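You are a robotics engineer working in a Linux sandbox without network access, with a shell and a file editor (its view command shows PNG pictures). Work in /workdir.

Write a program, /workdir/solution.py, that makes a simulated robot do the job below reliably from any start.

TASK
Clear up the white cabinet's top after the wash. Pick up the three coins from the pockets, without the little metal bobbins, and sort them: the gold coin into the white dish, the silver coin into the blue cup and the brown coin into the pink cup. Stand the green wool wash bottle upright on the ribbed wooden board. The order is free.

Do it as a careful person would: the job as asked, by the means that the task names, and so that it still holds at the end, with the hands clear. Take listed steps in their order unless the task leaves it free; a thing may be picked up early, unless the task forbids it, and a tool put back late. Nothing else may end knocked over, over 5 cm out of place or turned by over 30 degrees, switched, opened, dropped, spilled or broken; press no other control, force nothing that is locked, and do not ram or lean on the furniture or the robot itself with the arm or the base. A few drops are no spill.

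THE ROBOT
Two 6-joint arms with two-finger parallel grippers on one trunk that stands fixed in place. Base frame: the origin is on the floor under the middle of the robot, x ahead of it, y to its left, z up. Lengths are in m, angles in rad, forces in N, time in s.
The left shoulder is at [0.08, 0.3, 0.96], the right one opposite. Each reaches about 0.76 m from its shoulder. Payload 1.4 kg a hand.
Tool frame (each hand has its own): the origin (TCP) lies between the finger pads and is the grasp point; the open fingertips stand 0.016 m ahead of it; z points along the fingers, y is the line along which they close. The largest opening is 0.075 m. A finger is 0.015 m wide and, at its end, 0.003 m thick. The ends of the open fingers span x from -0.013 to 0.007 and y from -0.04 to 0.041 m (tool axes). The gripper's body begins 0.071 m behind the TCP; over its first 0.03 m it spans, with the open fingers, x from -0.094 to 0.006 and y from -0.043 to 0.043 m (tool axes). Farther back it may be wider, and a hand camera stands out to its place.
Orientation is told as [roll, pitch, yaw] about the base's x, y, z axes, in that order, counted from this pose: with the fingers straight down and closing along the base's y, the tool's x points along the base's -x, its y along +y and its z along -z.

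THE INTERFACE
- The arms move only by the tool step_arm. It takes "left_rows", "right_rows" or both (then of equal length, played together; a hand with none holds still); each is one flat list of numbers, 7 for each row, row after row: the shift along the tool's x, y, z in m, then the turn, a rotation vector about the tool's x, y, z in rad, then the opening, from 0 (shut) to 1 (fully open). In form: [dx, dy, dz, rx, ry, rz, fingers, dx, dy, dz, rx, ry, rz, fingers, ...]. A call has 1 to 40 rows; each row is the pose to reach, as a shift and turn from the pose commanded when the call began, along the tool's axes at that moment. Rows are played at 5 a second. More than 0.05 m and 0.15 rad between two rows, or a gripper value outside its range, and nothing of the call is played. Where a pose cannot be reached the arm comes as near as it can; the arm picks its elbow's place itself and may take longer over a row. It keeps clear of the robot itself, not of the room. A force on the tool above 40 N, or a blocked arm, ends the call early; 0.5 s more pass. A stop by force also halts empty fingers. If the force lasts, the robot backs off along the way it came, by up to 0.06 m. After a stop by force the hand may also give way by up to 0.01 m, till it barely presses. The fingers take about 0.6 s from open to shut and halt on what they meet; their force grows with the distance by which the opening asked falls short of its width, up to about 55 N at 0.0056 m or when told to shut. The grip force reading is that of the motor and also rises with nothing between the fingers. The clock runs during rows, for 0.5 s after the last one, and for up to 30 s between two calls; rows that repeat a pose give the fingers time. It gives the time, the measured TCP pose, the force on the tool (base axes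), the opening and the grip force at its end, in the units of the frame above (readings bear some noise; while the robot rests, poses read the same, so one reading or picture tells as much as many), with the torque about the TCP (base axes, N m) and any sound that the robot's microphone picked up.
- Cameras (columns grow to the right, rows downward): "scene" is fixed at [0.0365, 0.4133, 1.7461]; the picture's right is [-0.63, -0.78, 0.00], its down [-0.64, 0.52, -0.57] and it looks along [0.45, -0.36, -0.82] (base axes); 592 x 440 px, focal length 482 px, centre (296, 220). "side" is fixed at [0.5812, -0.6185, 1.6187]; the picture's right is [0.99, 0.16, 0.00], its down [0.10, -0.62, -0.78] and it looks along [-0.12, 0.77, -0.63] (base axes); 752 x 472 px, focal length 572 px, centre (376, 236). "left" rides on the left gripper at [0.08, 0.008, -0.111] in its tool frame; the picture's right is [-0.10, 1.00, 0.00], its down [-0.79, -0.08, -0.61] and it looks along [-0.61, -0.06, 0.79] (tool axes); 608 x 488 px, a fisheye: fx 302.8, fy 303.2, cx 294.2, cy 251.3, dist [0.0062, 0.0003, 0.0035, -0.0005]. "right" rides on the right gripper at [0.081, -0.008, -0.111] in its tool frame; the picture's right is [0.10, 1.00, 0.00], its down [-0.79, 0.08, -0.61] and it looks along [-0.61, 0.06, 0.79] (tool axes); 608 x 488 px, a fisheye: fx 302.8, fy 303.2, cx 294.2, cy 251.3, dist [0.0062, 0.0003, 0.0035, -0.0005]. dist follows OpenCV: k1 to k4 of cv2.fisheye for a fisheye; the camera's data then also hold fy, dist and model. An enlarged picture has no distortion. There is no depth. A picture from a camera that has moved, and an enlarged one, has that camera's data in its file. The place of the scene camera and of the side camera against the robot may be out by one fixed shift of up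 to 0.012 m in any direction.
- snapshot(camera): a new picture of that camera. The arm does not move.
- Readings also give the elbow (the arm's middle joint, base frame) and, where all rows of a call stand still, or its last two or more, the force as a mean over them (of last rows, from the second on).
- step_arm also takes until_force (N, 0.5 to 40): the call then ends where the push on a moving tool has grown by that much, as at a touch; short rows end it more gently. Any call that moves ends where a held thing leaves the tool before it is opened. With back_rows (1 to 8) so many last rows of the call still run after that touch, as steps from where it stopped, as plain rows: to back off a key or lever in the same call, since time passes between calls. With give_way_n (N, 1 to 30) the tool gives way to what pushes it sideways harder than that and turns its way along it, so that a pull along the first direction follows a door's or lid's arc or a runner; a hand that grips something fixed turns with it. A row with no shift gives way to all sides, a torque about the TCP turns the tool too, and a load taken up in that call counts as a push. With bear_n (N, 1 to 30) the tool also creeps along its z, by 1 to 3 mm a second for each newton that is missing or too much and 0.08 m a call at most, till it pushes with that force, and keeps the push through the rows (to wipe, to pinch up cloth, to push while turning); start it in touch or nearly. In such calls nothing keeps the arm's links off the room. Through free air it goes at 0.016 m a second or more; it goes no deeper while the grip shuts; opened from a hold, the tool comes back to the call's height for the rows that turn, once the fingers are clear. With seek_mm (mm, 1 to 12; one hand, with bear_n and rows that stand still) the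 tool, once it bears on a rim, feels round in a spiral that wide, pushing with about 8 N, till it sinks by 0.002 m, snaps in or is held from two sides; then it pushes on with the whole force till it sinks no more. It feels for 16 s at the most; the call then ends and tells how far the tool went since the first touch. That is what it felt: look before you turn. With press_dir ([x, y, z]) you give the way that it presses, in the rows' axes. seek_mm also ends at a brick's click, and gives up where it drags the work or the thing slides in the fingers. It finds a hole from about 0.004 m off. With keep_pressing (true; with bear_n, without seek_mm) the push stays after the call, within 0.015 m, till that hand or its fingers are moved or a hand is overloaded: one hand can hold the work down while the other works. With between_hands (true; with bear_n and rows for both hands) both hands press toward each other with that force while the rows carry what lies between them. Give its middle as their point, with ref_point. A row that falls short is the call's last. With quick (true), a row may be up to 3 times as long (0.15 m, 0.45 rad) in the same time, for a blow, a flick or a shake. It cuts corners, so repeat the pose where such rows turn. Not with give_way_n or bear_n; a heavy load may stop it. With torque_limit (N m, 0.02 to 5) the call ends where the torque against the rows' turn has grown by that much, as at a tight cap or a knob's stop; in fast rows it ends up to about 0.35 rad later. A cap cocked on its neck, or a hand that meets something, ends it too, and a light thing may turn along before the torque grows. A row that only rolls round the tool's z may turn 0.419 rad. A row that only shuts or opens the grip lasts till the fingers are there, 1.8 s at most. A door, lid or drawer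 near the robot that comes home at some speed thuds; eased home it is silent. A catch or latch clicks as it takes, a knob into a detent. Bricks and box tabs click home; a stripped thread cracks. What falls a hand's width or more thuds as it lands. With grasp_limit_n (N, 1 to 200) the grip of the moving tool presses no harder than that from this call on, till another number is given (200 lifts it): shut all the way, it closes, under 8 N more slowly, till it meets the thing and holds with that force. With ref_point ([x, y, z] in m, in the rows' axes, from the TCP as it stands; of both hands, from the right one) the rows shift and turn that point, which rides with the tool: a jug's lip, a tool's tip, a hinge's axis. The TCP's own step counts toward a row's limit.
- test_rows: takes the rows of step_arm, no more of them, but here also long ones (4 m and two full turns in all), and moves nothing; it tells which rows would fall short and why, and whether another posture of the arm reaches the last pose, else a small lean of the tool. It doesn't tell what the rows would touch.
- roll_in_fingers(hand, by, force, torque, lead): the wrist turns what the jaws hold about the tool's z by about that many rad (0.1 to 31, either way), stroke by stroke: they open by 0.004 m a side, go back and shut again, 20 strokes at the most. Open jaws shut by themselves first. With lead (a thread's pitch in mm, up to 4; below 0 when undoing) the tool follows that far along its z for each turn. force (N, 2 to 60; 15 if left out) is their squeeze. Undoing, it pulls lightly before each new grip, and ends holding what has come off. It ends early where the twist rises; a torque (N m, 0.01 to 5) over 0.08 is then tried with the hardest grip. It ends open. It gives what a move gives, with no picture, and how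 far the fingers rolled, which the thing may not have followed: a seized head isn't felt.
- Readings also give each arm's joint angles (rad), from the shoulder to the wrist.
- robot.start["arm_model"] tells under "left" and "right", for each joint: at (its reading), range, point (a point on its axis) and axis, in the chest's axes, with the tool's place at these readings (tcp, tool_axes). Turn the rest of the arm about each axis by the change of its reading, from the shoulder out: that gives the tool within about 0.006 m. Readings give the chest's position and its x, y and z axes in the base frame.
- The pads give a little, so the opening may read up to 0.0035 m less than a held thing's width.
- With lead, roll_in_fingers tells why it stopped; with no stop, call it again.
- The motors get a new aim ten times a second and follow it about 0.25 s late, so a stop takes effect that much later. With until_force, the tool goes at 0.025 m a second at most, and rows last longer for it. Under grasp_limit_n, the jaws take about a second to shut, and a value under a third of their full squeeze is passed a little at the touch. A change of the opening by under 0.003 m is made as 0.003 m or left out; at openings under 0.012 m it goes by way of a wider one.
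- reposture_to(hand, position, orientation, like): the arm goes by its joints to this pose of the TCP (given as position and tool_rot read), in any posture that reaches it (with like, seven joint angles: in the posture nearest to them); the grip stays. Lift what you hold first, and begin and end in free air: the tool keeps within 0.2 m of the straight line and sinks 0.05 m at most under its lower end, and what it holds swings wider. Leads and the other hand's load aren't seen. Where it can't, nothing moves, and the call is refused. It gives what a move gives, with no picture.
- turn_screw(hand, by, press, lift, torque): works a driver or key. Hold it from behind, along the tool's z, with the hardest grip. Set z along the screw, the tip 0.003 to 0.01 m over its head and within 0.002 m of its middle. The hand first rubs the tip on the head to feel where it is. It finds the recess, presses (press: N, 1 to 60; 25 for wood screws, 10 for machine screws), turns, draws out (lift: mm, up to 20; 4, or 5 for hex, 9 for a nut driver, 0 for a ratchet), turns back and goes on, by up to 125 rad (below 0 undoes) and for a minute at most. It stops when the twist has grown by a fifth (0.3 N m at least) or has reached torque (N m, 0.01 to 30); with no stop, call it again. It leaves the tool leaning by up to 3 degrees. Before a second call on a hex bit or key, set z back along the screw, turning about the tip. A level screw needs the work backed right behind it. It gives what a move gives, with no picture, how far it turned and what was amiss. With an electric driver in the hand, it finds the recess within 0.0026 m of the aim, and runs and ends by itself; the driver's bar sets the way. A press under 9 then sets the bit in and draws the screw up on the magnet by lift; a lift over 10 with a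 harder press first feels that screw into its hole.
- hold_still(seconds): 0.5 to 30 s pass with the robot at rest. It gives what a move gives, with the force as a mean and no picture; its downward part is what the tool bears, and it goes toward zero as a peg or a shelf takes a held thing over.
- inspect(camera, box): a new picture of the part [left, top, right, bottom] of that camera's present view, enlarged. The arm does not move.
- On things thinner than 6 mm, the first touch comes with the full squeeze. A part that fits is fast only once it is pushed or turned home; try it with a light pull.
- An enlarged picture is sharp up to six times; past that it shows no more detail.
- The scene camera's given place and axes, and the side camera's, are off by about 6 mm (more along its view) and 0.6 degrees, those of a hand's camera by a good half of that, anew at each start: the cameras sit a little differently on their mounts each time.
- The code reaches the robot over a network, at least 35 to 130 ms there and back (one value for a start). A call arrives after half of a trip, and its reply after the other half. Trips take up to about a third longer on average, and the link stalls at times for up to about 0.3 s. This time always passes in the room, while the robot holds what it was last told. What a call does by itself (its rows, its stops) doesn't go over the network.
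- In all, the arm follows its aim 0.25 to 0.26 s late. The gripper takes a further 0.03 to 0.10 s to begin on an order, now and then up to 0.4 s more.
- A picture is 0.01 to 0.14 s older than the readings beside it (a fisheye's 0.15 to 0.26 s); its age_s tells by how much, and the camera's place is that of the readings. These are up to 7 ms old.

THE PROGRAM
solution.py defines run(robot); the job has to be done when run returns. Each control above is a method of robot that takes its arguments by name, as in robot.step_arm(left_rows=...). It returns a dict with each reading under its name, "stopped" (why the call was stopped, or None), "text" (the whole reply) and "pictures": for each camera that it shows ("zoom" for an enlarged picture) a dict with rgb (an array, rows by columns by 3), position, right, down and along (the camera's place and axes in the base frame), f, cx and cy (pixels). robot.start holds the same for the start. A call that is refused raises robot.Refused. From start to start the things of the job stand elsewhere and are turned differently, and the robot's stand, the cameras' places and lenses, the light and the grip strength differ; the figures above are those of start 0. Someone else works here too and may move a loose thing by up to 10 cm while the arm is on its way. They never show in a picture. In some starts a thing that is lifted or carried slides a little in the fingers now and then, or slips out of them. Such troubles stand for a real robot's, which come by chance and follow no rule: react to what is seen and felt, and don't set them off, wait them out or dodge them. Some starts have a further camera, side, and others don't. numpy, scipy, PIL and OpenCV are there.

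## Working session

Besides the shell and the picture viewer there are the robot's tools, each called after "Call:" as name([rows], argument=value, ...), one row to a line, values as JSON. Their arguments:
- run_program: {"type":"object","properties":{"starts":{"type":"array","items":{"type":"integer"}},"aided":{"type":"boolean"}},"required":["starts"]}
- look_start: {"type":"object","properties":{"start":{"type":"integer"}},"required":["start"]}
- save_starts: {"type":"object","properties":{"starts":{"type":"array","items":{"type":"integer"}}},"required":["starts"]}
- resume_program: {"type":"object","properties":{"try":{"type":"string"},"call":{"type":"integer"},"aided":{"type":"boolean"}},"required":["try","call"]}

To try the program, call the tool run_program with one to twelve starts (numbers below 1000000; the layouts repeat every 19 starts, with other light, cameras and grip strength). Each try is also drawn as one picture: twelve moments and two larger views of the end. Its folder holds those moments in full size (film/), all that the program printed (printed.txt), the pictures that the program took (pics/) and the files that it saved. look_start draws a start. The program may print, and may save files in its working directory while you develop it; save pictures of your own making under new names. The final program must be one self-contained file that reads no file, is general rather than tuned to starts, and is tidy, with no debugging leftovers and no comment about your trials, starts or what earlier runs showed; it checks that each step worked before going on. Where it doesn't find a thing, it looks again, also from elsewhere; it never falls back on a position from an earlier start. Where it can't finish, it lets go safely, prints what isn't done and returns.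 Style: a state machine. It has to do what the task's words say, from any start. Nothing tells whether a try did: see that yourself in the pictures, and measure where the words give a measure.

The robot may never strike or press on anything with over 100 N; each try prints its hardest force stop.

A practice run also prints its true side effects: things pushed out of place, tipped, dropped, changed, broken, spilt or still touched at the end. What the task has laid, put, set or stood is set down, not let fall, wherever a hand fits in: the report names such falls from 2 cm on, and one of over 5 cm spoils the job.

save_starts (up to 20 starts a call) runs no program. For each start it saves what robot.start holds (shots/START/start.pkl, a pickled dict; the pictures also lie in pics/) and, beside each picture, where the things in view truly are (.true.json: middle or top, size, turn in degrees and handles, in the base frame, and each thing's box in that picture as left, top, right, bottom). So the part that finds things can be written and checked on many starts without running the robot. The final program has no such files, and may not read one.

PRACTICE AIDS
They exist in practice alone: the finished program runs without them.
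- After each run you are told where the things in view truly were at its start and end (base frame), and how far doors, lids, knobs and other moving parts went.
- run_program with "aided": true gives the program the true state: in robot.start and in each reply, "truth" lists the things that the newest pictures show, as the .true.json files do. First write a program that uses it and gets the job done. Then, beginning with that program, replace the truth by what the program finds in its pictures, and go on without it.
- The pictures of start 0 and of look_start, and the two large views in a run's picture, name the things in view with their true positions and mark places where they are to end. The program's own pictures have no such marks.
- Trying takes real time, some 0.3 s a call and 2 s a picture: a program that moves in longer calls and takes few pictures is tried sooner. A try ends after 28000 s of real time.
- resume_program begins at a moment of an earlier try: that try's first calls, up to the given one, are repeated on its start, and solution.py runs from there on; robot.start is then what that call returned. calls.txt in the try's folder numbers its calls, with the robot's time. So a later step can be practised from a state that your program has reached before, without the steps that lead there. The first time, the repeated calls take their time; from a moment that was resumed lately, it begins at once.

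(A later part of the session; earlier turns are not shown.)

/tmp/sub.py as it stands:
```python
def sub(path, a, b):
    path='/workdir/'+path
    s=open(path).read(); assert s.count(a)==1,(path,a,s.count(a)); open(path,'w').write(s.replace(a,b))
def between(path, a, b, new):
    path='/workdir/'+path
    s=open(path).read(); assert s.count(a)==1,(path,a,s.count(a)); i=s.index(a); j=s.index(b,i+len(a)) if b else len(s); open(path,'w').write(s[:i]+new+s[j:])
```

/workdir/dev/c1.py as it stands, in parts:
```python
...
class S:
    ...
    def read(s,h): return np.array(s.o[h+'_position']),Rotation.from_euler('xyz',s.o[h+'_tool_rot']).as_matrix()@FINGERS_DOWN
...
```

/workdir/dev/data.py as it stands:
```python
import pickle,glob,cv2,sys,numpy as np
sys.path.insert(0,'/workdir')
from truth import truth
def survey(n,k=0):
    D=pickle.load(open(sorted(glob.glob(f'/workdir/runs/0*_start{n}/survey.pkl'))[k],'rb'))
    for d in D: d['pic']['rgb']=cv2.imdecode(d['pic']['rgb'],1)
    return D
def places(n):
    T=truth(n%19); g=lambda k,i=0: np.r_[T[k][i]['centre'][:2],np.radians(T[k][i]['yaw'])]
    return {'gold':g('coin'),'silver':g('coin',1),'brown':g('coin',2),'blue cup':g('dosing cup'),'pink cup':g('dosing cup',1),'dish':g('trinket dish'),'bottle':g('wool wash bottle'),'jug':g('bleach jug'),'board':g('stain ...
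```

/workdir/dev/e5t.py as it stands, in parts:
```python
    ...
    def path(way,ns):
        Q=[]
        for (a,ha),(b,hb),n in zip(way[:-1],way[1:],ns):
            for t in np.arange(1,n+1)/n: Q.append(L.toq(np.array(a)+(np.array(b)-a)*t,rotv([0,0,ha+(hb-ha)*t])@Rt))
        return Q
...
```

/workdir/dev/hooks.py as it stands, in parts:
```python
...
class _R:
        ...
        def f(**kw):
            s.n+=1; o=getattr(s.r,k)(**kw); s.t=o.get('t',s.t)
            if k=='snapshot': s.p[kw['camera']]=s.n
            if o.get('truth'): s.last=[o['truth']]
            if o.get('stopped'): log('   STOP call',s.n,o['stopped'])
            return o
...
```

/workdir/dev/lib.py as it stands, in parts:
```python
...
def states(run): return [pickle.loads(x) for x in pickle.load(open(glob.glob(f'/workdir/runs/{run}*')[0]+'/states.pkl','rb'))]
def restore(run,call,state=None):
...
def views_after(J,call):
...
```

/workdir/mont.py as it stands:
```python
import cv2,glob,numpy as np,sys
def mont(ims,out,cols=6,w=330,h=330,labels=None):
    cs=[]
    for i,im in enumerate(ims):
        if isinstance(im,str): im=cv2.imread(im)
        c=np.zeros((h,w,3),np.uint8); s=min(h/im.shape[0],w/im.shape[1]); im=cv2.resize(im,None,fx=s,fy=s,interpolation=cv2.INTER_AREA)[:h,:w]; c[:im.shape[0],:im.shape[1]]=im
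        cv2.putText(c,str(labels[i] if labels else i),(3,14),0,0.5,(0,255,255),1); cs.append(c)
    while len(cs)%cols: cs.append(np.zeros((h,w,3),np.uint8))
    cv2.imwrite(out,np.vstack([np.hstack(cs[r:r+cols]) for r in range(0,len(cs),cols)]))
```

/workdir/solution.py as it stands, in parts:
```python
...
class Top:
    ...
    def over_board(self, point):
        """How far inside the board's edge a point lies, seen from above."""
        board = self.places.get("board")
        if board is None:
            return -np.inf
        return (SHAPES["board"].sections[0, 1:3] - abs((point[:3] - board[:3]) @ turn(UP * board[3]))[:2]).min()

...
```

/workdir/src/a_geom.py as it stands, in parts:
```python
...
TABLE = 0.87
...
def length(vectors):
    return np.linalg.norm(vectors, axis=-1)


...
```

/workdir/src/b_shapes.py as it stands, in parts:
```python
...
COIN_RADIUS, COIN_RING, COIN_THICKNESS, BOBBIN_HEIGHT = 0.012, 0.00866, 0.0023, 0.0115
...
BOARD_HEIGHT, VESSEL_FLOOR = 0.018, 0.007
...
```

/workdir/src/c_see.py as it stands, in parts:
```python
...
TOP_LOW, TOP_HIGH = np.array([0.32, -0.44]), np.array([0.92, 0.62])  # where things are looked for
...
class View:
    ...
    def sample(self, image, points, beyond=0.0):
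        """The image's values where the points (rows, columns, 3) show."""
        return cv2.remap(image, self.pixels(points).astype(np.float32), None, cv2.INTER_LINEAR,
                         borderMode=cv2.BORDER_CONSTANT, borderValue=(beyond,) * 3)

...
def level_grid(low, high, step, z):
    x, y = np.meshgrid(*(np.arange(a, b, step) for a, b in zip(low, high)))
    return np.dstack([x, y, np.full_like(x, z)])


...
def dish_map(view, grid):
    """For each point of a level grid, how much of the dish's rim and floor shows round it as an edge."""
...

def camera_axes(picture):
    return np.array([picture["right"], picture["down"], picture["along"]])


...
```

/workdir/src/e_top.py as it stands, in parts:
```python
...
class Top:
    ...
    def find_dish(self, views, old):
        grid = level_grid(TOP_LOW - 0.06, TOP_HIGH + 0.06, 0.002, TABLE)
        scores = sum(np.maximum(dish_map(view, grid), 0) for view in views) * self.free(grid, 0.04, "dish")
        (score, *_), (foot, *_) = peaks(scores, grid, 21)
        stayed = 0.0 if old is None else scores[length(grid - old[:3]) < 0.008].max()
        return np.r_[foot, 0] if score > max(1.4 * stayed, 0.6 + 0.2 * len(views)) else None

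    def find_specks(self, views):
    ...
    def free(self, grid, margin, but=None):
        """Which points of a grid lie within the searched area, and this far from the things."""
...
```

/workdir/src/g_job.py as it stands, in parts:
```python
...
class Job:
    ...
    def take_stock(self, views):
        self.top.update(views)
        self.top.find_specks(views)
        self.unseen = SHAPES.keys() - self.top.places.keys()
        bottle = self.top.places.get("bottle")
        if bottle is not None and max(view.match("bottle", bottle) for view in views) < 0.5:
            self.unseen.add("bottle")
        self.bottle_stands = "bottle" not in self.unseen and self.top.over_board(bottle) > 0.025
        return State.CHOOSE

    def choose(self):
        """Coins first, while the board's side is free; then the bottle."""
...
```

```bash
cd /workdir && cat > dev/dstat.py <<'E'
import sys; sys.path.insert(0,'/workdir/dev')
from lib import *
from multiprocessing import Pool
def one(run):
    out=[]
    try: S=states(run)
    except Exception as e: return out
    for s in S:
        if s['state'] not in('release_coin','carry_coin','read_coin','grip_bottle','carry_bottle','reach_bottle'): continue
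        try:
            J=restore(run,s['call'],s['state']); V=views_after(J,s['call'])
        except Exception as e: continue
        if len(V)<3: continue
        T=[t for x in S for r in x['truth'] for t in r if t['name']=='trinket dish' and abs(x['call']-s['call'])<12]
        if not T: continue
        true=np.r_[T[-1]['centre'][:2],TABLE]
        grid=level_grid(TOP_LOW-0.06,TOP_HIGH+0.06,0.002,TABLE)
        ms={k:np.maximum(dish_map(v,grid),0) for k,v in V.items()}
        for use in (list(ms),[k for k in ms if k!='side']):
            tot=sum(ms[k] for k in use)*J.top.free(grid,0.04,'dish'); d=length(grid-true)
            out.append((run,s['call'],s['state'],s['colour'],len(use),float(tot[d<0.008].max()),float(tot[(d>0.02)&(d<0.13)].max()),float(tot[d>0.02].max())))
    return out
if __name__=='__main__':
    runs=[os.path.basename(p) for r in('031','032','033') for p in sorted(glob.glob(f'runs/{r}_*'))]
    R=sum(Pool(os.cpu_count()).map(one,runs),[]); pickle.dump(R,open('/tmp/dstat.pkl','wb'))
    for n in(3,4):
      for tag,f in(('release gold',lambda r:r[2]=='release_coin' and r[3]=='gold'),('hover gold',lambda r:r[2]=='carry_coin' and r[3]=='gold'),('other',lambda r:not(r[2] in('release_coin','carry_coin') and r[3]=='gold'))):
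        A=np.array([r[5:] for r in R if f(r) and r[4]==n])
        print(n,tag,len(A),'true',np.percentile(A[:,0],[0,5,25,50,100]),'near false',np.percentile(A[:,1],[50,90,100]),'any false',np.percentile(A[:,2],[50,90,100]),'min true/nearfalse',(A[:,0]/A[:,1]).min().round(2))
E
nproc; time python3 dev/dstat.py
```

```text
2
3 release gold 37 true [0.37 0.55 0.69 0.89 1.51] near false [0.72 1.03 1.05] any false [0.74 1.03 1.05] min true/nearfalse 0.52
3 hover gold 40 true [0.49 0.68 1.14 1.43 2.36] near false [0.84 1.19 1.34] any false [0.84 1.19 1.34] min true/nearfalse 0.66
3 other 383 true [0.46 0.79 1.15 1.41 2.16] near false [0.82 1.01 1.33] any false [0.83 1.01 1.37] min true/nearfalse 0.6
4 release gold 17 true [0.56 0.65 1.11 1.28 2.32] near false [0.96 1.13 1.2 ] any false [0.96 1.13 1.2 ] min true/nearfalse 0.65
4 hover gold 20 true [0.86 0.9  1.8  2.06 3.17] near false [1.14 1.35 1.39] any false [1.14 1.35 1.39] min true/nearfalse 0.91
4 other 179 true [0.57 1.29 1.76 2.05 2.79] near false [1.07 1.26 1.39] any false [1.07 1.27 1.7 ] min true/nearfalse 0.75
real	2m47.254s
user	5m3.876s
sys	0m4.998s
```

View /tmp/m2.png

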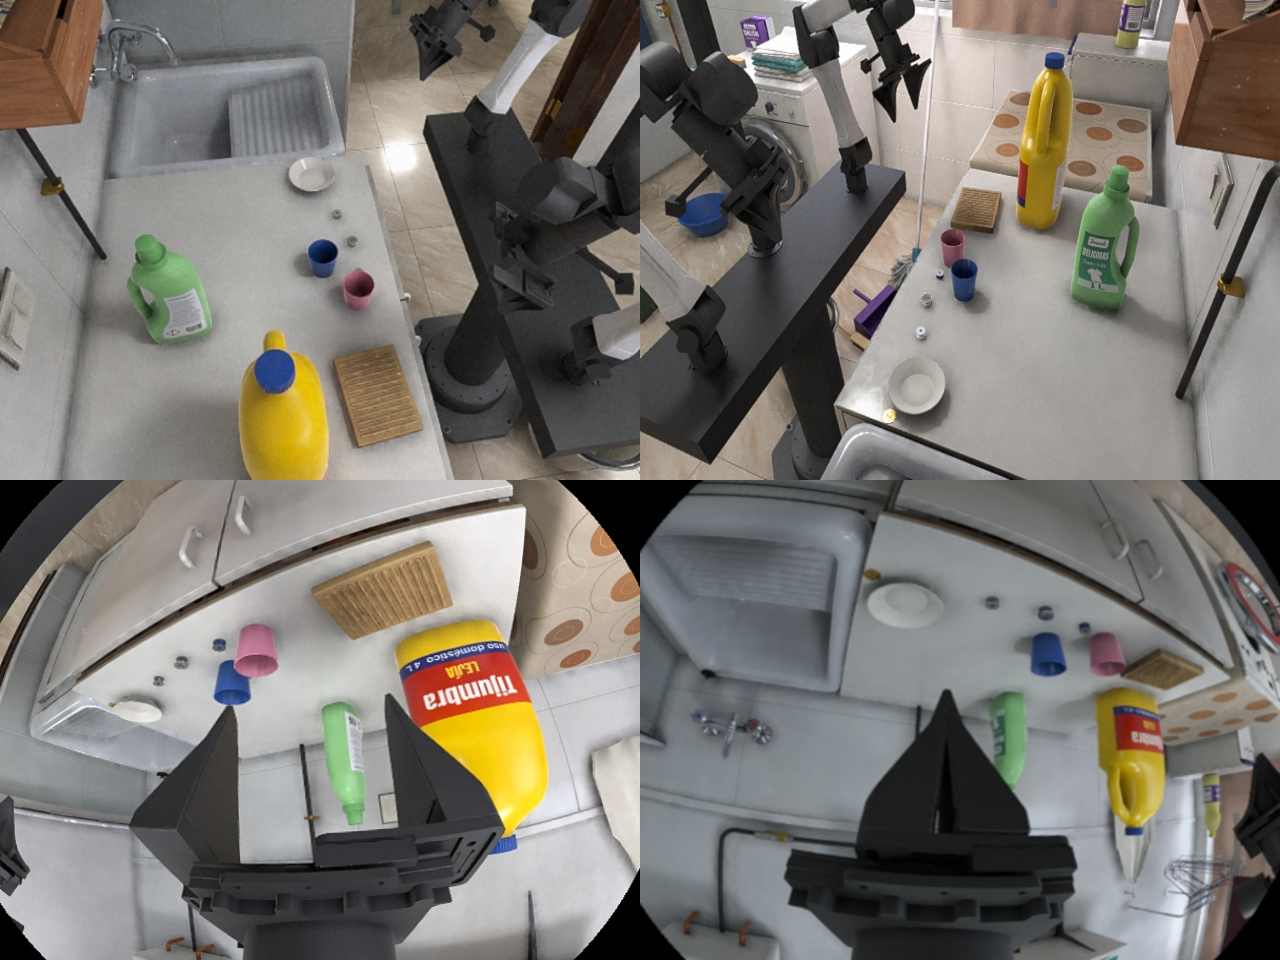

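```bash
cd /workdir && python3 - <<'E'
exec(open('/tmp/sub.py').read())
sub('src/e_top.py','''        stayed = 0.0 if old is None else scores[length(grid - old[:3]) < 0.008].max()
        return np.r_[foot, 0] if score > max(1.4 * stayed, 0.6 + 0.2 * len(views)) else None
''','''        needed = 0.6 + 0.2 * len(views)
        if old is not None:
            stayed = scores[length(grid - old[:3]) < 0.008].max()
            needed = np.clip(needed, 1.4 * stayed, 3 * stayed + 0.3)
        return np.r_[foot, 0] if score > needed else None
''')
sub('src/c_see.py','''def camera_axes(picture):''','''def gold_in_dish(view, dish):
    """How much gold shows in the dish, in coin faces."""
    step, radius = 0.002, 0.04
    grid = level_grid(dish[:2] - radius, dish[:2] + radius, step, TABLE + VESSEL_FLOOR + COIN_THICKNESS)
    gold = (view.hue > 28) & (view.hue < 62) & (view.saturation > 0.3)
    shown = view.sample(gold.astype(np.float32), grid)[length(grid[..., :2] - dish[:2]) < radius]
    return shown.sum() * step**2 / (np.pi * COIN_RADIUS**2)


def camera_axes(picture):''')
E
cat > dev/gstat.py <<'E'
import sys; sys.path.insert(0,'/workdir/dev')
from lib import *
from multiprocessing import Pool
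def one(run):
    out=[]; S=states(run); rel=[s['call'] for s in S if s['state']=='release_coin' and s['colour']=='gold']
    for s in S:
        if s['state']!='survey': continue
        J=restore(run,s['call'],s['state']); V=views_after(J,s['call'])
        out.append((run,s['call'],bool(rel) and s['call']>rel[-1],{k:round(float(gold_in_dish(v,J.top.places['dish'])),2) for k,v in V.items()}))
    return out
if __name__=='__main__':
    runs=[os.path.basename(p) for r in sys.argv[1:] for p in sorted(glob.glob(f'runs/{r}_*'))]
    R=sum(Pool(2).map(one,runs),[])
    for n in (True,False):
        A=sorted([r for r in R if r[2]==n],key=lambda r:max(r[3].values())*(1 if n else -1))
        print(n,len(A)); [print('  ',r) for r in A[:14]]
E
time python3 dev/gstat.py 030 031 032 033
```

```text
True 128
   ('033_start96', 118, True, {'scene': 0.0, 'side': 0.0, 'left': 0.0, 'right': 0.0})
   ('033_start96', 143, True, {'scene': 0.0, 'side': 0.0, 'left': 0.0, 'right': 0.0})
   ('033_start96', 188, True, {'scene': 0.0, 'side': 0.0, 'left': 0.0, 'right': 0.0})
   ('033_start96', 226, True, {'scene': 0.0, 'side': 0.0, 'left': 0.0, 'right': 0.0})
   ('033_start96', 93, True, {'scene': 0.0, 'side': 0.39, 'left': 0.41, 'right': 0.84})
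   ('031_start84', 73, True, {'scene': 0.87, 'side': 0.9, 'left': 0.32, 'right': 0.68})
   ('031_start84', 105, True, {'scene': 0.88, 'side': 0.9, 'left': 0.29, 'right': 0.67})
   ('032_start93', 65, True, {'scene': 0.9, 'left': 0.56, 'right': 0.74})
   ('031_start84', 128, True, {'scene': 0.88, 'side': 0.91, 'left': 0.36, 'right': 0.68})
   ('031_start85', 105, True, {'scene': 0.85, 'side': 0.85, 'left': 0.42, 'right': 0.91})
   ('032_start93', 93, True, {'scene': 0.91, 'left': 0.49, 'right': 0.69})
   ('030_start65', 128, True, {'scene': 0.89, 'side': 0.92, 'left': 0.73, 'right': 0.87})
   ('031_start84', 41, True, {'scene': 0.92, 'side': 0.9, 'left': 0.39, 'right': 0.68})
   ('031_start85', 129, True, {'scene': 0.83, 'side': 0.86, 'left': 0.42, 'right': 0.92})
False 15
   ('030_start60', 38, False, {'scene': 0.0, 'side': 0.0, 'left': 0.0, 'right': 0.0})
   ('030_start65', 38, False, {'scene': 0.0, 'side': 0.0, 'left': 0.0, 'right': 0.0})
   ('030_start69', 39, False, {'scene': 0.0, 'side': 0.0, 'left': 0.0, 'right': 0.0})
   ('031_start77', 42, False, {'scene': 0.0, 'side': 0.0, 'left': 0.0, 'right': 0.0})
   ('031_start82', 44, False, {'scene': 0.0, 'side': 0.0, 'left': 0.0, 'right': 0.0})
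   ('031_start83', 41, False, {'scene': 0.0, 'side': 0.0, 'left': 0.0, 'right': 0.0})
   ('031_start85', 41, False, {'scene': 0.0, 'side': 0.0, 'left': 0.0, 'right': 0.0})
   ('031_start86', 41, False, {'scene': 0.0, 'side': 0.0, 'left': 0.0, 'right': 0.0})
   ('032_start90', 37, False, {'scene': 0.0, 'left': 0.0, 'right': 0.0})
   ('032_start91', 37, False, {'scene': 0.0, 'left': 0.0, 'right': 0.0})
   ('032_start92', 37, False, {'scene': 0.0, 'left': 0.0, 'right': 0.0})
   ('032_start93', 37, False, {'scene': 0.0, 'left': 0.0, 'right': 0.0})
   ('033_start96', 54, False, {'scene': 0.0, 'side': 0.0, 'left': 0.0, 'right': 0.0})
   ('033_start97', 26, False, {'scene': 0.0, 'side': 0.0, 'left': 0.0, 'right': 0.0})
real	0m16.639s
user	0m28.168s
sys	0m1.440s
```

```bash
cd /workdir && python3 - <<'E'
exec(open('/tmp/sub.py').read())
sub('src/g_job.py','''        self.bottle_stands = "bottle" not in self.unseen and self.top.over_board(bottle) > 0.025
''','''        self.bottle_stands = "bottle" not in self.unseen and self.top.over_board(bottle) > 0.025
        if "gold" in self.sorted and max(gold_in_dish(view, self.top.places["dish"]) for view in views) < 0.3:
            self.sorted.remove("gold")
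''')
E
./build.sh dev && cat >> solution.py <<'E'
SHIFT=[('release_coin','dish',(-0.02,-0.05),'gold'),('release_coin','dish',(0.06,0.02),'gold'),('release_coin','dish',(-0.03,0.03),'gold'),('release_coin','pink cup',(0.03,-0.02),'brown')]
E
cat build.sh
```

```text
1540 solution.py
#!/bin/bash
cd /workdir
if [ "$1" = dev ]; then cat src/[a-z]_*.py dev/hooks.py > solution.py; else cat src/[a-z]_*.py > solution.py; fi
python3 -m py_compile solution.py && wc -l solution.py
```

Call:
run_program(starts=[96,99,100], aided=true)

```text
start 96: the program ran to its end; ended at 285 s after 187 calls; force stops 0; side effects: none; picture: runs/034_start96/film.png
truly, at the start (base frame, m): coin middle [0.46, -0.115, 0.883], turned -90.0 degrees; trinket dish middle [0.504, -0.23, 0.882], turned 19.0 degrees; coin middle [0.44, -0.035, 0.883], turned -90.0 degrees; dosing cup middle [0.512, 0.019, 0.901], turned 74.0 degrees; coin middle [0.44, 0.045, 0.883], turned -90.0 degrees; dosing cup middle [0.454, 0.103, 0.901], turned 91.0 degrees; wool wash bottle middle [0.805, 0.112, 0.993], turned -175.0 degrees; stain board middle [0.455, 0.299, 0.879], turned -173.0 degrees; steel bobbin middle [0.46, -0.115, 0.876], turned -90.0 degrees; bobbin middle [0.44, 0.045, 0.876], turned -90.0 degrees; steel bobbin middle [0.44, -0.035, 0.876], turned -90.0 degrees; washer cancel button middle [0.33, 0.614, 0.75], slid to -0.0 (shut 0.0, open 0.004); bleach jug middle [0.62, 0.369, 1.053], turned -90.0 degrees; washer start button middle [0.33, 0.662, 0.75], slid to -0.0 (shut 0.0, open 0.004); butane regulator middle [0.587, 0.295, 0.609], turned to 0.0 degrees (shut 90.0, open 0.0); limescale remover bottle middle [0.533, -0.147, 0.555], turned -91.0 degrees
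truly, at the end (base frame, m): coin middle [0.497, -0.228, 0.879], turned -93.0 degrees; trinket dish middle [0.504, -0.23, 0.882], turned 18.0 degrees; coin middle [0.519, 0.025, 0.875], turned -71.0 degrees; dosing cup middle [0.512, 0.019, 0.901], turned 74.0 degrees; coin middle [0.455, 0.097, 0.875], turned -85.0 degrees; dosing cup middle [0.454, 0.103, 0.901], turned 91.0 degrees; wool wash bottle middle [0.453, 0.307, 1.011], turned -179.0 degrees; stain board middle [0.455, 0.299, 0.879], turned -173.0 degrees; wool wash bottle cap middle [0.449, 0.307, 1.146], turned -179.0 degrees; steel bobbin middle [0.46, -0.115, 0.876], turned -90.0 degrees; bobbin middle [0.44, 0.045, 0.876], turned -90.0 degrees; steel bobbin middle [0.44, -0.034, 0.876], turned -90.0 degrees; bleach jug cap middle [0.62, 0.37, 1.227], turned -90.0 degrees; bleach jug middle [0.62, 0.369, 1.053], turned -90.0 degrees
truly, parts that move: washer cancel button slides from 0 (shut) to 4 (open) mm: -0 at the start, -0 to -0 on the way, -0 at the end; washer start button slides from 0 (shut) to 4 (open) mm: -0 at the start, -0 to -0 on the way, -0 at the end; butane regulator turns from 90 (shut) to 0 (open) degrees: 0 at the start, 0 to 0 on the way, 0 at the end; washer wall switch turns from -7 (shut) to 7 (open) degrees: 7 at the start, 7 to 7 on the way, 7 at the end

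start 99: the program ran to its end; ended at 1673 s after 455 calls; force stops 0; side effects: none; picture: runs/034_start99/film.png
truly, at the start (base frame, m): coin middle [0.581, -0.15, 0.883], turned -90.0 degrees; trinket dish middle [0.749, -0.179, 0.882], turned 151.0 degrees; coin middle [0.561, -0.07, 0.883], turned -90.0 degrees; dosing cup middle [0.727, -0.037, 0.901], turned -60.0 degrees; coin middle [0.561, 0.01, 0.883], turned -90.0 degrees; dosing cup middle [0.702, 0.056, 0.901], turned 18.0 degrees; wool wash bottle middle [0.796, 0.196, 0.993], turned 167.0 degrees; stain board middle [0.584, 0.203, 0.879], turned -118.0 degrees; steel bobbin middle [0.581, -0.15, 0.876], turned -90.0 degrees; steel bobbin middle [0.561, -0.07, 0.876], turned -90.0 degrees; bleach jug middle [0.62, 0.419, 1.053], turned -90.0 degrees; bobbin middle [0.561, 0.01, 0.876], turned -90.0 degrees; washer cancel button middle [0.33, 0.664, 0.75], slid to -0.0 (shut 0.0, open 0.004); butane regulator middle [0.587, 0.345, 0.609], turned to 0.0 degrees (shut 90.0, open 0.0); vinegar bottle middle [0.456, 0.099, 0.575], turned -88.0 degrees; washer start button middle [0.33, 0.712, 0.75], slid to -0.0 (shut 0.0, open 0.004)
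truly, at the end (base frame, m): coin middle [0.736, -0.249, 0.871], turned 10.0 degrees; trinket dish middle [0.752, -0.176, 0.882], turned 152.0 degrees; dosing cup middle [0.727, -0.037, 0.901], turned -60.0 degrees; dosing cup middle [0.715, 0.068, 0.901], turned -5.0 degrees; wool wash bottle middle [0.585, 0.202, 1.011], turned 171.0 degrees; stain board middle [0.584, 0.203, 0.879], turned -118.0 degrees; wool wash bottle cap middle [0.58, 0.203, 1.146], turned 171.0 degrees; bleach jug cap middle [0.62, 0.42, 1.227], turned -90.0 degrees; bleach jug middle [0.62, 0.419, 1.053], turned -90.0 degrees; steel bobbin middle [0.581, -0.149, 0.876], turned -91.0 degrees; steel bobbin middle [0.56, -0.069, 0.876], turned -90.0 degrees
truly, parts that move: washer cancel button slides from 0 (shut) to 4 (open) mm: -0 at the start, -0 to -0 on the way, -0 at the end; butane regulator turns from 90 (shut) to 0 (open) degrees: 0 at the start, 0 to 0 on the way, 0 at the end; washer start button slides from 0 (shut) to 4 (open) mm: -0 at the start, -0 to -0 on the way, -0 at the end; hot tap turns from 0 (shut) to 120 (open) degrees: 0 at the start, 0 to 0 on the way, 0 at the end; cold tap turns from 0 (shut) to 120 (open) degrees: 0 at the start, 0 to 0 on the way, 0 at the end; washer wall switch turns from -7 (shut) to 7 (open) degrees: 7 at the start, 7 to 7 on the way, 7 at the end
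RELEASE_COIN: the left arm stopped: stopped in row 40 (left hand): the arm was blocked (hand on something outside); the commanded pose is now the measured one
Not done: the gold coin is not in the dish.

start 100: the program ran to its end; ended at 5513 s after 783 calls; force stops 0; side effects: none; picture: runs/034_start100/film.png
truly, at the start (base frame, m): coin middle [0.51, -0.049, 0.883], turned -90.0 degrees; trinket dish middle [0.635, -0.124, 0.882], turned -86.0 degrees; coin middle [0.49, 0.031, 0.883], turned -90.0 degrees; dosing cup middle [0.722, 0.049, 0.901], turned -163.0 degrees; coin middle [0.49, 0.111, 0.883], turned -90.0 degrees; dosing cup middle [0.585, 0.076, 0.901], turned -127.0 degrees; wool wash bottle middle [0.741, 0.185, 0.993], turned 116.0 degrees; stain board middle [0.53, 0.402, 0.879], turned -179.0 degrees; bobbin middle [0.49, 0.111, 0.876], turned -90.0 degrees; steel bobbin middle [0.51, -0.049, 0.876], turned -90.0 degrees; steel bobbin middle [0.49, 0.031, 0.876], turned -90.0 degrees; bleach jug middle [0.67, 0.419, 1.053], turned -90.0 degrees; washer cancel button middle [0.38, 0.664, 0.75], slid to -0.0 (shut 0.0, open 0.004); vinegar bottle middle [0.506, 0.099, 0.575], turned -88.0 degrees; limescale remover bottle middle [0.498, -0.096, 0.555], turned -94.0 degrees; wool wash bottle cap middle [0.739, 0.19, 1.128], turned 116.0 degrees
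truly, at the end (base frame, m): coin middle [0.647, -0.091, 0.879], turned -84.0 degrees; trinket dish middle [0.657, -0.106, 0.882], turned -68.0 degrees; coin middle [0.712, 0.05, 0.875], turned 75.0 degrees; dosing cup middle [0.721, 0.053, 0.901], turned -162.0 degrees; dosing cup middle [0.589, 0.074, 0.901], turned -125.0 degrees; wool wash bottle middle [0.528, 0.397, 1.011], turned 118.0 degrees; stain board middle [0.53, 0.402, 0.879], turned -179.0 degrees; wool wash bottle cap middle [0.526, 0.401, 1.146], turned 118.0 degrees; bobbin middle [0.492, 0.114, 0.876], turned -91.0 degrees; steel bobbin middle [0.49, 0.031, 0.876], turned -90.0 degrees; steel bobbin middle [0.51, -0.049, 0.876], turned -90.0 degrees; bleach jug cap middle [0.67, 0.42, 1.227], turned -90.0 degrees
truly, parts that move: washer cancel button slides from 0 (shut) to 4 (open) mm: -0 at the start, -0 to -0 on the way, -0 at the end; washer wall switch turns from -7 (shut) to 7 (open) degrees: 7 at the start, 7 to 7 on the way, 7 at the end
RELEASE_COIN: the right arm stopped: stopped in row 40 (right hand): the arm was blocked (hand on something outside); the commanded pose is now the measured one
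```

```bash
cd /workdir && cut -c1-200 runs/034_start99/log.txt | sed -n 1,130p
```

```text
CALIBRATE call 0 t 0 cpu 1  
   moved {'dish': ([0.75, -0.18], '[ 1 -1]')}
   specks 0.80(0.586,-0.154) 0.76(0.566,0.006) 0.69(0.566,-0.076) 0.29(0.526,0.544) 0.29(0.404,-0.252) 0.27(0.472,0.548) stands False
   errs {'jug': '[ 3 -1]', 'bottle': '[2 0]', 'board': '[ 3 -1]', 'blue cup': '[ 2 -2]', 'pink cup': '[ 2 -1]', 'dish': '[ 1 -1]'} [(array([  0,   2,   1, -20,  -8,  -7,   0,   0,   0]), array([-4,  2
CHOOSE call 14 t 18 cpu 10  
REACH_COIN call 14 t 18 cpu 10  
   plan 0.3 right [ 0.581 -0.155  0.89   0.268  0.     0.505] q [ 0.27  0.89  0.96  0.85  0.01 -0.01]
READ_COIN call 15 t 32 cpu 11 right 
   coin gold [ 0.582 -0.154  0.886] d [-4  0  2] tool [-2  3 53] err [ 1 -4  3] hsv [41.687  0.507  0.91 ]
REACH_COIN call 20 t 32 cpu 14 right gold
   plan 0.3 right [ 0.577 -0.155  0.892  0.276  0.     0.493] q [ 0.27  0.88  0.96  0.87  0.01 -0.01]
GRIP_COIN call 20 t 32 cpu 16 right gold
   coin gold [ 0.582 -0.151  0.885] d [0 3 0] tool [-4  4 28] err [ 1 -1  2] hsv [41.353  0.503  0.923]
   coin gold [ 0.581 -0.151  0.885] d [0 0 0] tool [-4 -1  7] err [ 0 -1  2] hsv [41.187  0.504  0.975]
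   home [-2 -1 -1] -> [-2 -1 -1] 0
   fingers 0.000: gap 0.0450 -> 0.0232 at [ 0.578 -0.151  0.891  0.284  0.003  0.496] ([0.581, -0.15, 0.883], 0) -> ([0.58, -0.148, 0.883], 0)
CARRY_COIN call 28 t 50 cpu 19 right gold
   plan 3.6 right [ 0.74  -0.185  0.91   1.042 -0.801  0.775] q [ 0.17  1.09  0.86  0.22  0.21 -1.1 ]
   SHIFT ('release_coin', 'dish', (-0.02, -0.05), 'gold')
RELEASE_COIN call 33 t 57 cpu 22 right gold
   fingers 0.000: gap 0.0232 -> 0.0232 at [ 0.722 -0.237  0.913  1.03  -0.808  0.78 ] ([0.726, -0.232, 0.908], 48) -> ([0.727, -0.232, 0.909], 48)
   fingers 0.031: gap 0.0232 -> 0.0312 at [ 0.724 -0.237  0.915  1.026 -0.815  0.786] ([0.727, -0.232, 0.909], 48) -> ([0.736, -0.249, 0.871], 180)
   fingers 0.000: gap 0.0312 -> 0.0000 at [ 0.702 -0.241  0.932  1.048 -0.789  0.763] ([0.736, -0.249, 0.871], 180) -> ([0.736, -0.249, 0.871], 180)
SURVEY call 42 t 72 cpu 24 right gold
   moved {'dish': ([0.752, -0.176], '[0 0]')}
   specks 0.76(0.582,-0.152) 0.75(0.566,0.006) 0.67(0.564,-0.074) 0.44(0.730,-0.248) stands False
CHOOSE call 47 t 78 cpu 27 right gold
REACH_COIN call 47 t 78 cpu 27 right 
   plan 0.5 left [ 0.561  0.009  0.889 -0.53   0.     0.594] q [-0.52  0.94  0.88  0.74  0.    0.01]
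READ_COIN call 48 t 86 cpu 27 left 
   coin brown [0.56  0.009 0.885] d [-6  3  1] tool [ 2 -1 52] err [-1 -1  2] hsv [25.732  0.468  0.863]
REACH_COIN call 53 t 86 cpu 30 left brown
   plan 0.4 left [ 0.555  0.012  0.891 -0.527  0.     0.574] q [-0.53  0.93  0.89  0.77  0.01  0.01]
GRIP_COIN call 53 t 86 cpu 32 left brown
   coin brown [0.562 0.009 0.884] d [ 1  0 -1] tool [-8  1 28] err [ 1 -1  1] hsv [25.077  0.48   0.865]
   coin brown [0.563 0.011 0.884] d [1 2 0] tool [-2  2  6] err [2 1 1] hsv [25.337  0.468  0.901]
   home [ 0  2 -2] -> [ 0  2 -2] 0
   fingers 0.000: gap 0.0450 -> 0.0232 at [ 0.56   0.01   0.887 -0.525  0.001  0.58 ] ([0.561, 0.01, 0.883], 0) -> ([0.56, 0.009, 0.883], 0)
CARRY_COIN call 61 t 103 cpu 35 left brown
   plan 6.1 left [ 0.7    0.055  0.947 -0.19  -0.114  1.107] q [-0.38  1.    0.84  0.21  0.13 -0.18]
   SHIFT ('release_coin', 'pink cup', (0.03, -0.02), 'brown')
RELEASE_COIN call 66 t 107 cpu 37 left brown
   pin pink cup 0.56 [0.739 0.042 0.87 ] d [5 8 0] tool [53  5 97] err [ 37 -14]
   STOP call 200 stopped in row 40 (left hand): the arm was blocked (hand on something outside); the commanded pose is now the measured one
   !! Trouble('the left arm stopped: stopped in row 40 (left hand): the arm was blocked (hand on something outside); the commanded pose is now the measured one')
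RECOVER call 200 t 1262 cpu 38 left brown
CARRY_COIN call 201 t 1263 cpu 38 left brown
   plan 7.7 left [ 0.732  0.036  0.957 -0.287 -0.643  1.22 ] q [-0.29  1.14  0.73  0.   -0.19 -0.61]
   moved {'pink cup': ([0.716, 0.069], '[1 1]')}
CARRY_COIN call 206 t 1269 cpu 41 left brown
   plan 6.3 left [ 0.711  0.07   0.949 -0.118 -0.246  1.112] q [-0.34  1.01  0.84  0.18  0.1  -0.31]
RELEASE_COIN call 211 t 1275 cpu 44 left brown
   pin pink cup 0.97 [0.715 0.066 0.873] d [-1 -3  3] tool [71 17 62] err [ 0 -2]
   fingers 0.000: gap 0.0232 -> 0.0232 at [ 0.708  0.067  0.948 -0.116 -0.246  1.099] ([0.711, 0.067, 0.943], 32) -> ([0.711, 0.067, 0.943], 32)
   fingers 0.031: gap 0.0232 -> 0.0312 at [ 0.708  0.068  0.948 -0.116 -0.245  1.101] ([0.711, 0.067, 0.943], 32) -> ([0.707, 0.069, 0.875], 0)
   fingers 0.000: gap 0.0312 -> 0.0000 at [ 0.693  0.071  0.972 -0.11  -0.245  1.109] ([0.707, 0.069, 0.875], 0) -> ([0.707, 0.069, 0.875], 0)
SURVEY call 220 t 1290 cpu 45 left brown
   specks 0.78(0.562,0.008) 0.77(0.582,-0.152) 0.68(0.566,-0.074) 0.48(0.730,-0.248) stands False
CHOOSE call 225 t 1295 cpu 48 left brown
REACH_COIN call 225 t 1295 cpu 48 left 
   plan 0.3 right [ 0.561 -0.076  0.89   0.424  0.     0.528] q [ 0.41  0.9   0.94  0.83  0.01 -0.01]
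READ_COIN call 226 t 1302 cpu 48 right 
   coin silver [ 0.561 -0.07   0.886] d [-5  4  2] tool [-5  3 54] err [0 0 3] hsv [66.743  0.031  0.828]
REACH_COIN call 231 t 1302 cpu 50 right silver
   plan 0.3 right [ 0.556 -0.073  0.892  0.425  0.     0.52 ] q [ 0.42  0.89  0.94  0.85  0.01 -0.01]
GRIP_COIN call 231 t 1302 cpu 51 right silver
   coin silver [ 0.562 -0.07   0.886] d [1 0 0] tool [-7  0 26] err [1 0 3] hsv [63.56   0.033  0.82 ]
   coin silver [ 0.562 -0.07   0.886] d [0 0 0] tool [-4 -2  6] err [1 0 3] hsv [68.362  0.033  0.852]
   home [-2 -2 -2] -> [-2 -2 -2] 0
   fingers 0.000: gap 0.0455 -> 0.0235 at [ 0.559 -0.07   0.89   0.427 -0.004  0.529] ([0.561, -0.07, 0.883], 0) -> ([0.562, -0.067, 0.883], 0)
CARRY_COIN call 239 t 1318 cpu 54 right silver
   plan 7.5 right [ 0.725 -0.042  0.959  0.797 -0.673  1.234] q [ 0.36  1.07  0.89 -0.05  0.23 -0.76]
RELEASE_COIN call 244 t 1324 cpu 57 right silver
   pin blue cup 0.91 [ 0.729 -0.041  0.874] d [ 0 -2  4] tool [67 50 39] err [ 2 -4]
   fingers 0.000: gap 0.0235 -> 0.0235 at [ 0.723 -0.043  0.953  0.815 -0.668  1.21 ] ([0.724, -0.037, 0.949], 51) -> ([0.724, -0.037, 0.949], 51)
   fingers 0.031: gap 0.0235 -> 0.0315 at [ 0.723 -0.043  0.953  0.815 -0.669  1.209] ([0.724, -0.037, 0.949], 51) -> ([0.725, -0.045, 0.875], 180)
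   fingers 0.000: gap 0.0315 -> 0.0000 at [ 0.715 -0.049  0.972  0.809 -0.664  1.215] ([0.724, -0.045, 0.875], 180) -> ([0.724, -0.045, 0.875], 180)
SURVEY call 253 t 1337 cpu 58 right silver
   specks 0.77(0.584,-0.150) 0.76(0.562,0.010) 0.76(0.562,-0.070) 0.44(0.730,-0.250) stands False
CHOOSE call 258 t 1342 cpu 61 right silver
REACH_COIN call 258 t 1342 cpu 61 right 
CHOOSE call 258 t 1342 cpu 61 right 
REACH_BOTTLE call 258 t 1342 cpu 61 right 
   plan 0.4 left [ 0.791  0.197  1.113 -0.127  0.     1.78 ] q [-0.14  1.03  0.74 -0.39  0.03  0.01]
GRIP_BOTTLE call 268 t 1357 cpu 68 left 
   pin bottle 0.44 [0.794 0.198 1.113] d [1 1 0] tool [10  3 64] err [-2  2]
   plan 0.5 left [ 0.792  0.199  1.113 -0.138  0.     1.78 ] q [-0.14  1.03  0.73 -0.39  0.01  0.01]
   home [-4 -2 -1] -> [-2 -1  1] 4
   fingers 0.000: gap 0.0747 -> 0.0475 at [ 0.792  0.199  1.111 -0.142  0.004  1.773] ([0.796, 0.196, 0.993], 0) -> ([0.796, 0.196, 0.993], 0)
CARRY_BOTTLE call 278 t 1370 cpu 69 left 
   plan 0.0 left [ 0.581  0.204  1.129 -0.144  0.004  1.773] q [-0.2   0.14  2.07 -0.83  0.07  0.02]
   hop 8 lift 45
RELEASE_BOTTLE call 283 t 1393 cpu 72 left 
   fingers 0.075: gap 0.0473 -> 0.0750 at [ 0.582  0.202  1.125 -0.142  0.     1.777] ([0.585, 0.202, 1.011], 0) -> ([0.585, 0.202, 1.011], 0)
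SURVEY call 285 t 1400 cpu 72 left 
   specks 0.78(0.580,-0.152) 0.75(0.562,-0.072) 0.74(0.562,0.008) 0.46(0.732,-0.248) stands True
CHOOSE call 290 t 1404 cpu 75 left 
LOOK_ROUND call 290 t 1404 cpu 75 left 
   specks 0.76(0.580,-0.152) 0.76(0.562,-0.070) 0.75(0.562,0.008) 0.47(0.732,-0.248) stands True
CHOOSE call 294 t 1404 cpu 77 left 
REACH_COIN call 294 t 1404 cpu 77 left 
   plan 0.2 right [ 0.575 -0.153  0.89   0.268  0.     0.487] q [0.27 0.88 0.96 0.87 0.01 0.  ]
READ_COIN call 295 t 1414 cpu 77 right 
   coin none [ 0.58  -0.152  0.884]
   coin none [ 0.58  -0.152  0.884]
   coin none [ 0.58  -0.152  0.884]
SURVEY call 306 t 1428 cpu 85 right 
   specks 0.78(0.582,-0.152) 0.75(0.562,-0.072) 0.74(0.560,0.008) 0.48(0.730,-0.248) 0.34(0.856,-0.144) stands True
CHOOSE call 311 t 1434 cpu 87 right 
REACH_COIN call 311 t 1434 cpu 87 right 
   plan 0.3 right [ 0.557 -0.074  0.89   0.414  0.     0.518] q [0.42 0.89 0.94 0.84 0.01 0.  ]
READ_COIN call 312 t 1441 cpu 87 right 
   coin none [ 0.562 -0.072  0.884]
   coin none [ 0.562 -0.072  0.884]
   coin none [ 0.562 -0.072  0.884]
SURVEY call 323 t 1454 cpu 94 right 
   specks 0.77(0.582,-0.152) 0.77(0.560,-0.070) 0.75(0.562,0.006) 0.46(0.730,-0.250) 0.34(0.854,-0.144) stands True
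CHOOSE call 328 t 1460 cpu 96 right 
REACH_COIN call 328 t 1460 cpu 96 right 
   plan 0.5 left [ 0.557  0.009  0.889 -0.536  0.     0.582] q [-0.53  0.93  0.89  0.76  0.    0.01]
READ_COIN call 329 t 1467 cpu 97 left 
   coin none [0.562 0.006 0.884]
   coin none [0.562 0.006 0.884]
   coin none [0.562 0.006 0.884]
SURVEY call 340 t 1479 cpu 104 left 
   specks 0.78(0.584,-0.150) 0.75(0.562,-0.070) 0.75(0.562,0.010) 0.41(0.732,-0.250) stands True
CHOOSE call 345 t 1486 cpu 107 left 
REACH_COIN call 345 t 1486 cpu 107 left 
CHOOSE call 345 t 1486 cpu 107 left 
LOOK_ROUND call 345 t 1486 cpu 107 left 
```

```bash
cd /workdir && cut -c1-200 runs/034_start100/log.txt | grep -n -E "^[A-Z]|SHIFT|STOP|!!|moved|plan" | sed -n 1,90p
```

```text
1:CALIBRATE call 0 t 0 cpu 1  
2:   moved {'dish': ([0.632, -0.122], '[-3  2]')}
5:CHOOSE call 14 t 18 cpu 10  
6:REACH_COIN call 14 t 18 cpu 10  
7:   plan 0.1 right [ 0.504 -0.05   0.89   0.507  0.     0.411] q [0.5  0.78 1.11 0.87 0.02 0.03]
8:READ_COIN call 15 t 32 cpu 11 right 
10:REACH_COIN call 20 t 32 cpu 14 right gold
11:   plan 0.1 right [ 0.507 -0.05   0.892  0.518  0.     0.42 ] q [0.5  0.79 1.1  0.87 0.02 0.02]
12:GRIP_COIN call 20 t 32 cpu 16 right gold
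17:CARRY_COIN call 29 t 52 cpu 20 right gold
18:   plan 1.4 right [ 0.625 -0.127  0.899  0.629  0.     0.722] q [ 0.24  0.9   0.98  0.61  0.27 -0.26]
19:   SHIFT ('release_coin', 'dish', (-0.02, -0.05), 'gold')
20:RELEASE_COIN call 34 t 57 cpu 23 right gold
21:   moved {'dish': ([0.634, -0.12], '[-3  0]')}
22:CARRY_COIN call 40 t 68 cpu 24 right gold
23:   plan 1.4 right [ 0.627 -0.125  0.899  0.631  0.     0.722] q [ 0.24  0.91  0.95  0.63  0.27 -0.26]
24:   SHIFT ('release_coin', 'dish', (0.06, 0.02), 'gold')
25:RELEASE_COIN call 45 t 71 cpu 27 right gold
26:   STOP call 650 stopped in row 40 (right hand): the arm was blocked (hand on something outside); the commanded pose is now the measured one
27:   !! Trouble('the right arm stopped: stopped in row 40 (right hand): the arm was blocked (hand on something outside); the commanded pose is now the measured one')
28:RECOVER call 650 t 5300 cpu 33 right gold
29:CARRY_COIN call 651 t 5301 cpu 33 right gold
30:   plan 2.4 right [ 0.685 -0.106  0.906  0.928 -0.515  0.758] q [ 0.31  1.    0.9   0.4   0.12 -0.74]
31:   moved {'dish': ([0.668, -0.096], '[10 10]')}
32:CARRY_COIN call 657 t 5314 cpu 34 right gold
33:   plan 1.9 right [ 0.66  -0.1    0.901  0.577 -0.169  0.78 ] q [ 0.32  1.02  0.8   0.57  0.08 -0.27]
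34:   SHIFT ('release_coin', 'dish', (-0.03, 0.03), 'gold')
35:RELEASE_COIN call 662 t 5319 cpu 36 right gold
39:SURVEY call 671 t 5334 cpu 38 right gold
40:   moved {'dish': ([0.654, -0.104], '[-3  2]')}
42:CHOOSE call 676 t 5339 cpu 40 right gold
43:REACH_COIN call 676 t 5339 cpu 40 right 
44:   plan 0.0 left [ 0.484  0.112  0.891 -0.427  0.     0.339] q [-0.42  0.58  1.42  0.75 -0.01 -0.03]
45:READ_COIN call 677 t 5346 cpu 40 left 
47:REACH_COIN call 682 t 5346 cpu 43 left brown
48:   plan 0.0 left [ 0.486  0.112  0.891 -0.412  0.     0.343] q [-0.42  0.59  1.41  0.75 -0.   -0.04]
49:GRIP_COIN call 682 t 5346 cpu 45 left brown
54:CARRY_COIN call 691 t 5364 cpu 48 left brown
55:   plan 5.5 left [ 0.579  0.08   0.945 -0.974 -0.002  0.766] q [-0.31  0.68  1.16  0.59 -0.45  0.48]
56:   SHIFT ('release_coin', 'pink cup', (0.03, -0.02), 'brown')
57:RELEASE_COIN call 696 t 5368 cpu 50 left brown
59:   moved {'pink cup': ([0.586, 0.076], '[-1  1]')}
60:CARRY_COIN call 702 t 5378 cpu 53 left brown
61:   plan 5.5 left [ 0.581  0.079  0.946 -0.55  -0.005  0.655] q [-0.39  0.71  1.09  0.64 -0.11  0.09]
62:RELEASE_COIN call 707 t 5382 cpu 55 left brown
67:SURVEY call 716 t 5396 cpu 57 left brown
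69:CHOOSE call 721 t 5400 cpu 59 left brown
70:REACH_COIN call 721 t 5400 cpu 59 left 
71:   plan 0.1 left [ 0.488  0.031  0.89  -0.546  0.     0.392] q [-0.57  0.71  1.22  0.76  0.   -0.06]
72:READ_COIN call 722 t 5408 cpu 60 left 
74:REACH_COIN call 727 t 5408 cpu 63 left silver
75:   plan 0.1 left [ 0.485  0.033  0.893 -0.564  0.     0.39 ] q [-0.57  0.7   1.24  0.76 -0.01 -0.04]
76:GRIP_COIN call 727 t 5408 cpu 64 left silver
81:CARRY_COIN call 736 t 5427 cpu 67 left silver
82:   plan 6.6 left [ 0.713  0.053  0.954 -0.759  0.456  1.082] q [-0.36  0.93  0.98  0.04 -0.16  0.54]
83:RELEASE_COIN call 741 t 5433 cpu 70 left silver
88:SURVEY call 750 t 5446 cpu 72 left silver
90:CHOOSE call 755 t 5452 cpu 75 left silver
91:REACH_BOTTLE call 755 t 5452 cpu 75 left silver
92:   plan 0.0 left [ 0.736  0.191  1.113 -0.005  0.     1.65 ] q [-0.21  0.66  1.27 -0.5   0.2  -0.02]
93:GRIP_BOTTLE call 765 t 5466 cpu 81 left silver
95:   plan 0.0 left [ 0.742  0.193  1.114 -0.25   0.     1.648] q [-0.12  0.67  1.24 -0.48 -0.13 -0.04]
98:CARRY_BOTTLE call 771 t 5475 cpu 82 left silver
99:   plan 0.0 left [ 0.528  0.403  1.13  -0.23  -0.002  1.643] q [ 0.46 -0.04  2.13 -0.66 -0.7  -0.1 ]
101:RELEASE_BOTTLE call 776 t 5502 cpu 85 left silver
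103:SURVEY call 778 t 5508 cpu 85 left silver
105:CHOOSE call 783 t 5512 cpu 87 left silver
106:FINISH call 783 t 5512 cpu 87 left silver
107:END 783 5512.2
```

```bash
cd /workdir && cat > /tmp/a2.py <<'E'
import sys; sys.path.insert(0,'/workdir/dev')
from lib import *
rows=[]
for run,call,true in(('034_start99',33,[0.749,-0.179]),('033_start96',84,[0.503,-0.23]),('034_start100',662,[0.657,-0.106])):
    J=restore(run,call,'release_coin'); V=views_after(J,call); old=J.top.places['dish'][:3]; true=np.r_[true,TABLE]
    grid=level_grid(true[:2]-0.15,true[:2]+0.15,0.002,TABLE); tot=0; ims=[]
    for k,v in V.items():
        m=dish_map(v,grid); tot=tot+np.maximum(m,0)
        print(run,k,'true %.2f old %.2f'%(m[length(grid-true)<0.008].max(),m[length(grid-old)<0.008].max()))
        fine=level_grid(true[:2]-0.15,true[:2]+0.15,0.001,TABLE+0.024)[:300,:300]
        ims.append(np.clip(v.sample(v.rgb,fine)[...,::-1]*200,0,255).astype(np.uint8))
    print('  sum true %.2f old %.2f max %.2f'%(tot[length(grid-true)<0.008].max(),tot[length(grid-old)<0.008].max(),tot.max()),old)
    while len(ims)<4: ims.append(ims[0]*0)
    rows.append(np.hstack(ims+[cv2.resize(cv2.cvtColor(np.clip(tot*180,0,255).astype(np.uint8),cv2.COLOR_GRAY2BGR),(300,300))]))
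cv2.imwrite('/tmp/m.png',np.vstack(rows))
E
timeout 300 python3 /tmp/a2.py
```

```text
034_start99 scene true 0.29 old 0.10
034_start99 side true 0.66 old 0.17
034_start99 left true 0.29 old -0.07
034_start99 right true 0.14 old 0.17
  sum true 1.28 old 0.38 max 1.28 [ 0.73 -0.23  0.87]
033_start96 scene true 0.53 old -0.03
033_start96 side true 0.24 old -0.01
033_start96 left true 0.21 old 0.05
033_start96 right true 0.26 old 0.13
  sum true 1.11 old 0.13 max 1.11 [ 0.48 -0.28  0.87]
034_start100 scene true 0.52 old 0.05
034_start100 side true 0.19 old 0.36
034_start100 left true 0.38 old 0.55
034_start100 right true 0.31 old -0.08
  sum true 1.21 old 0.93 max 1.35 [ 0.64 -0.07  0.87]
```

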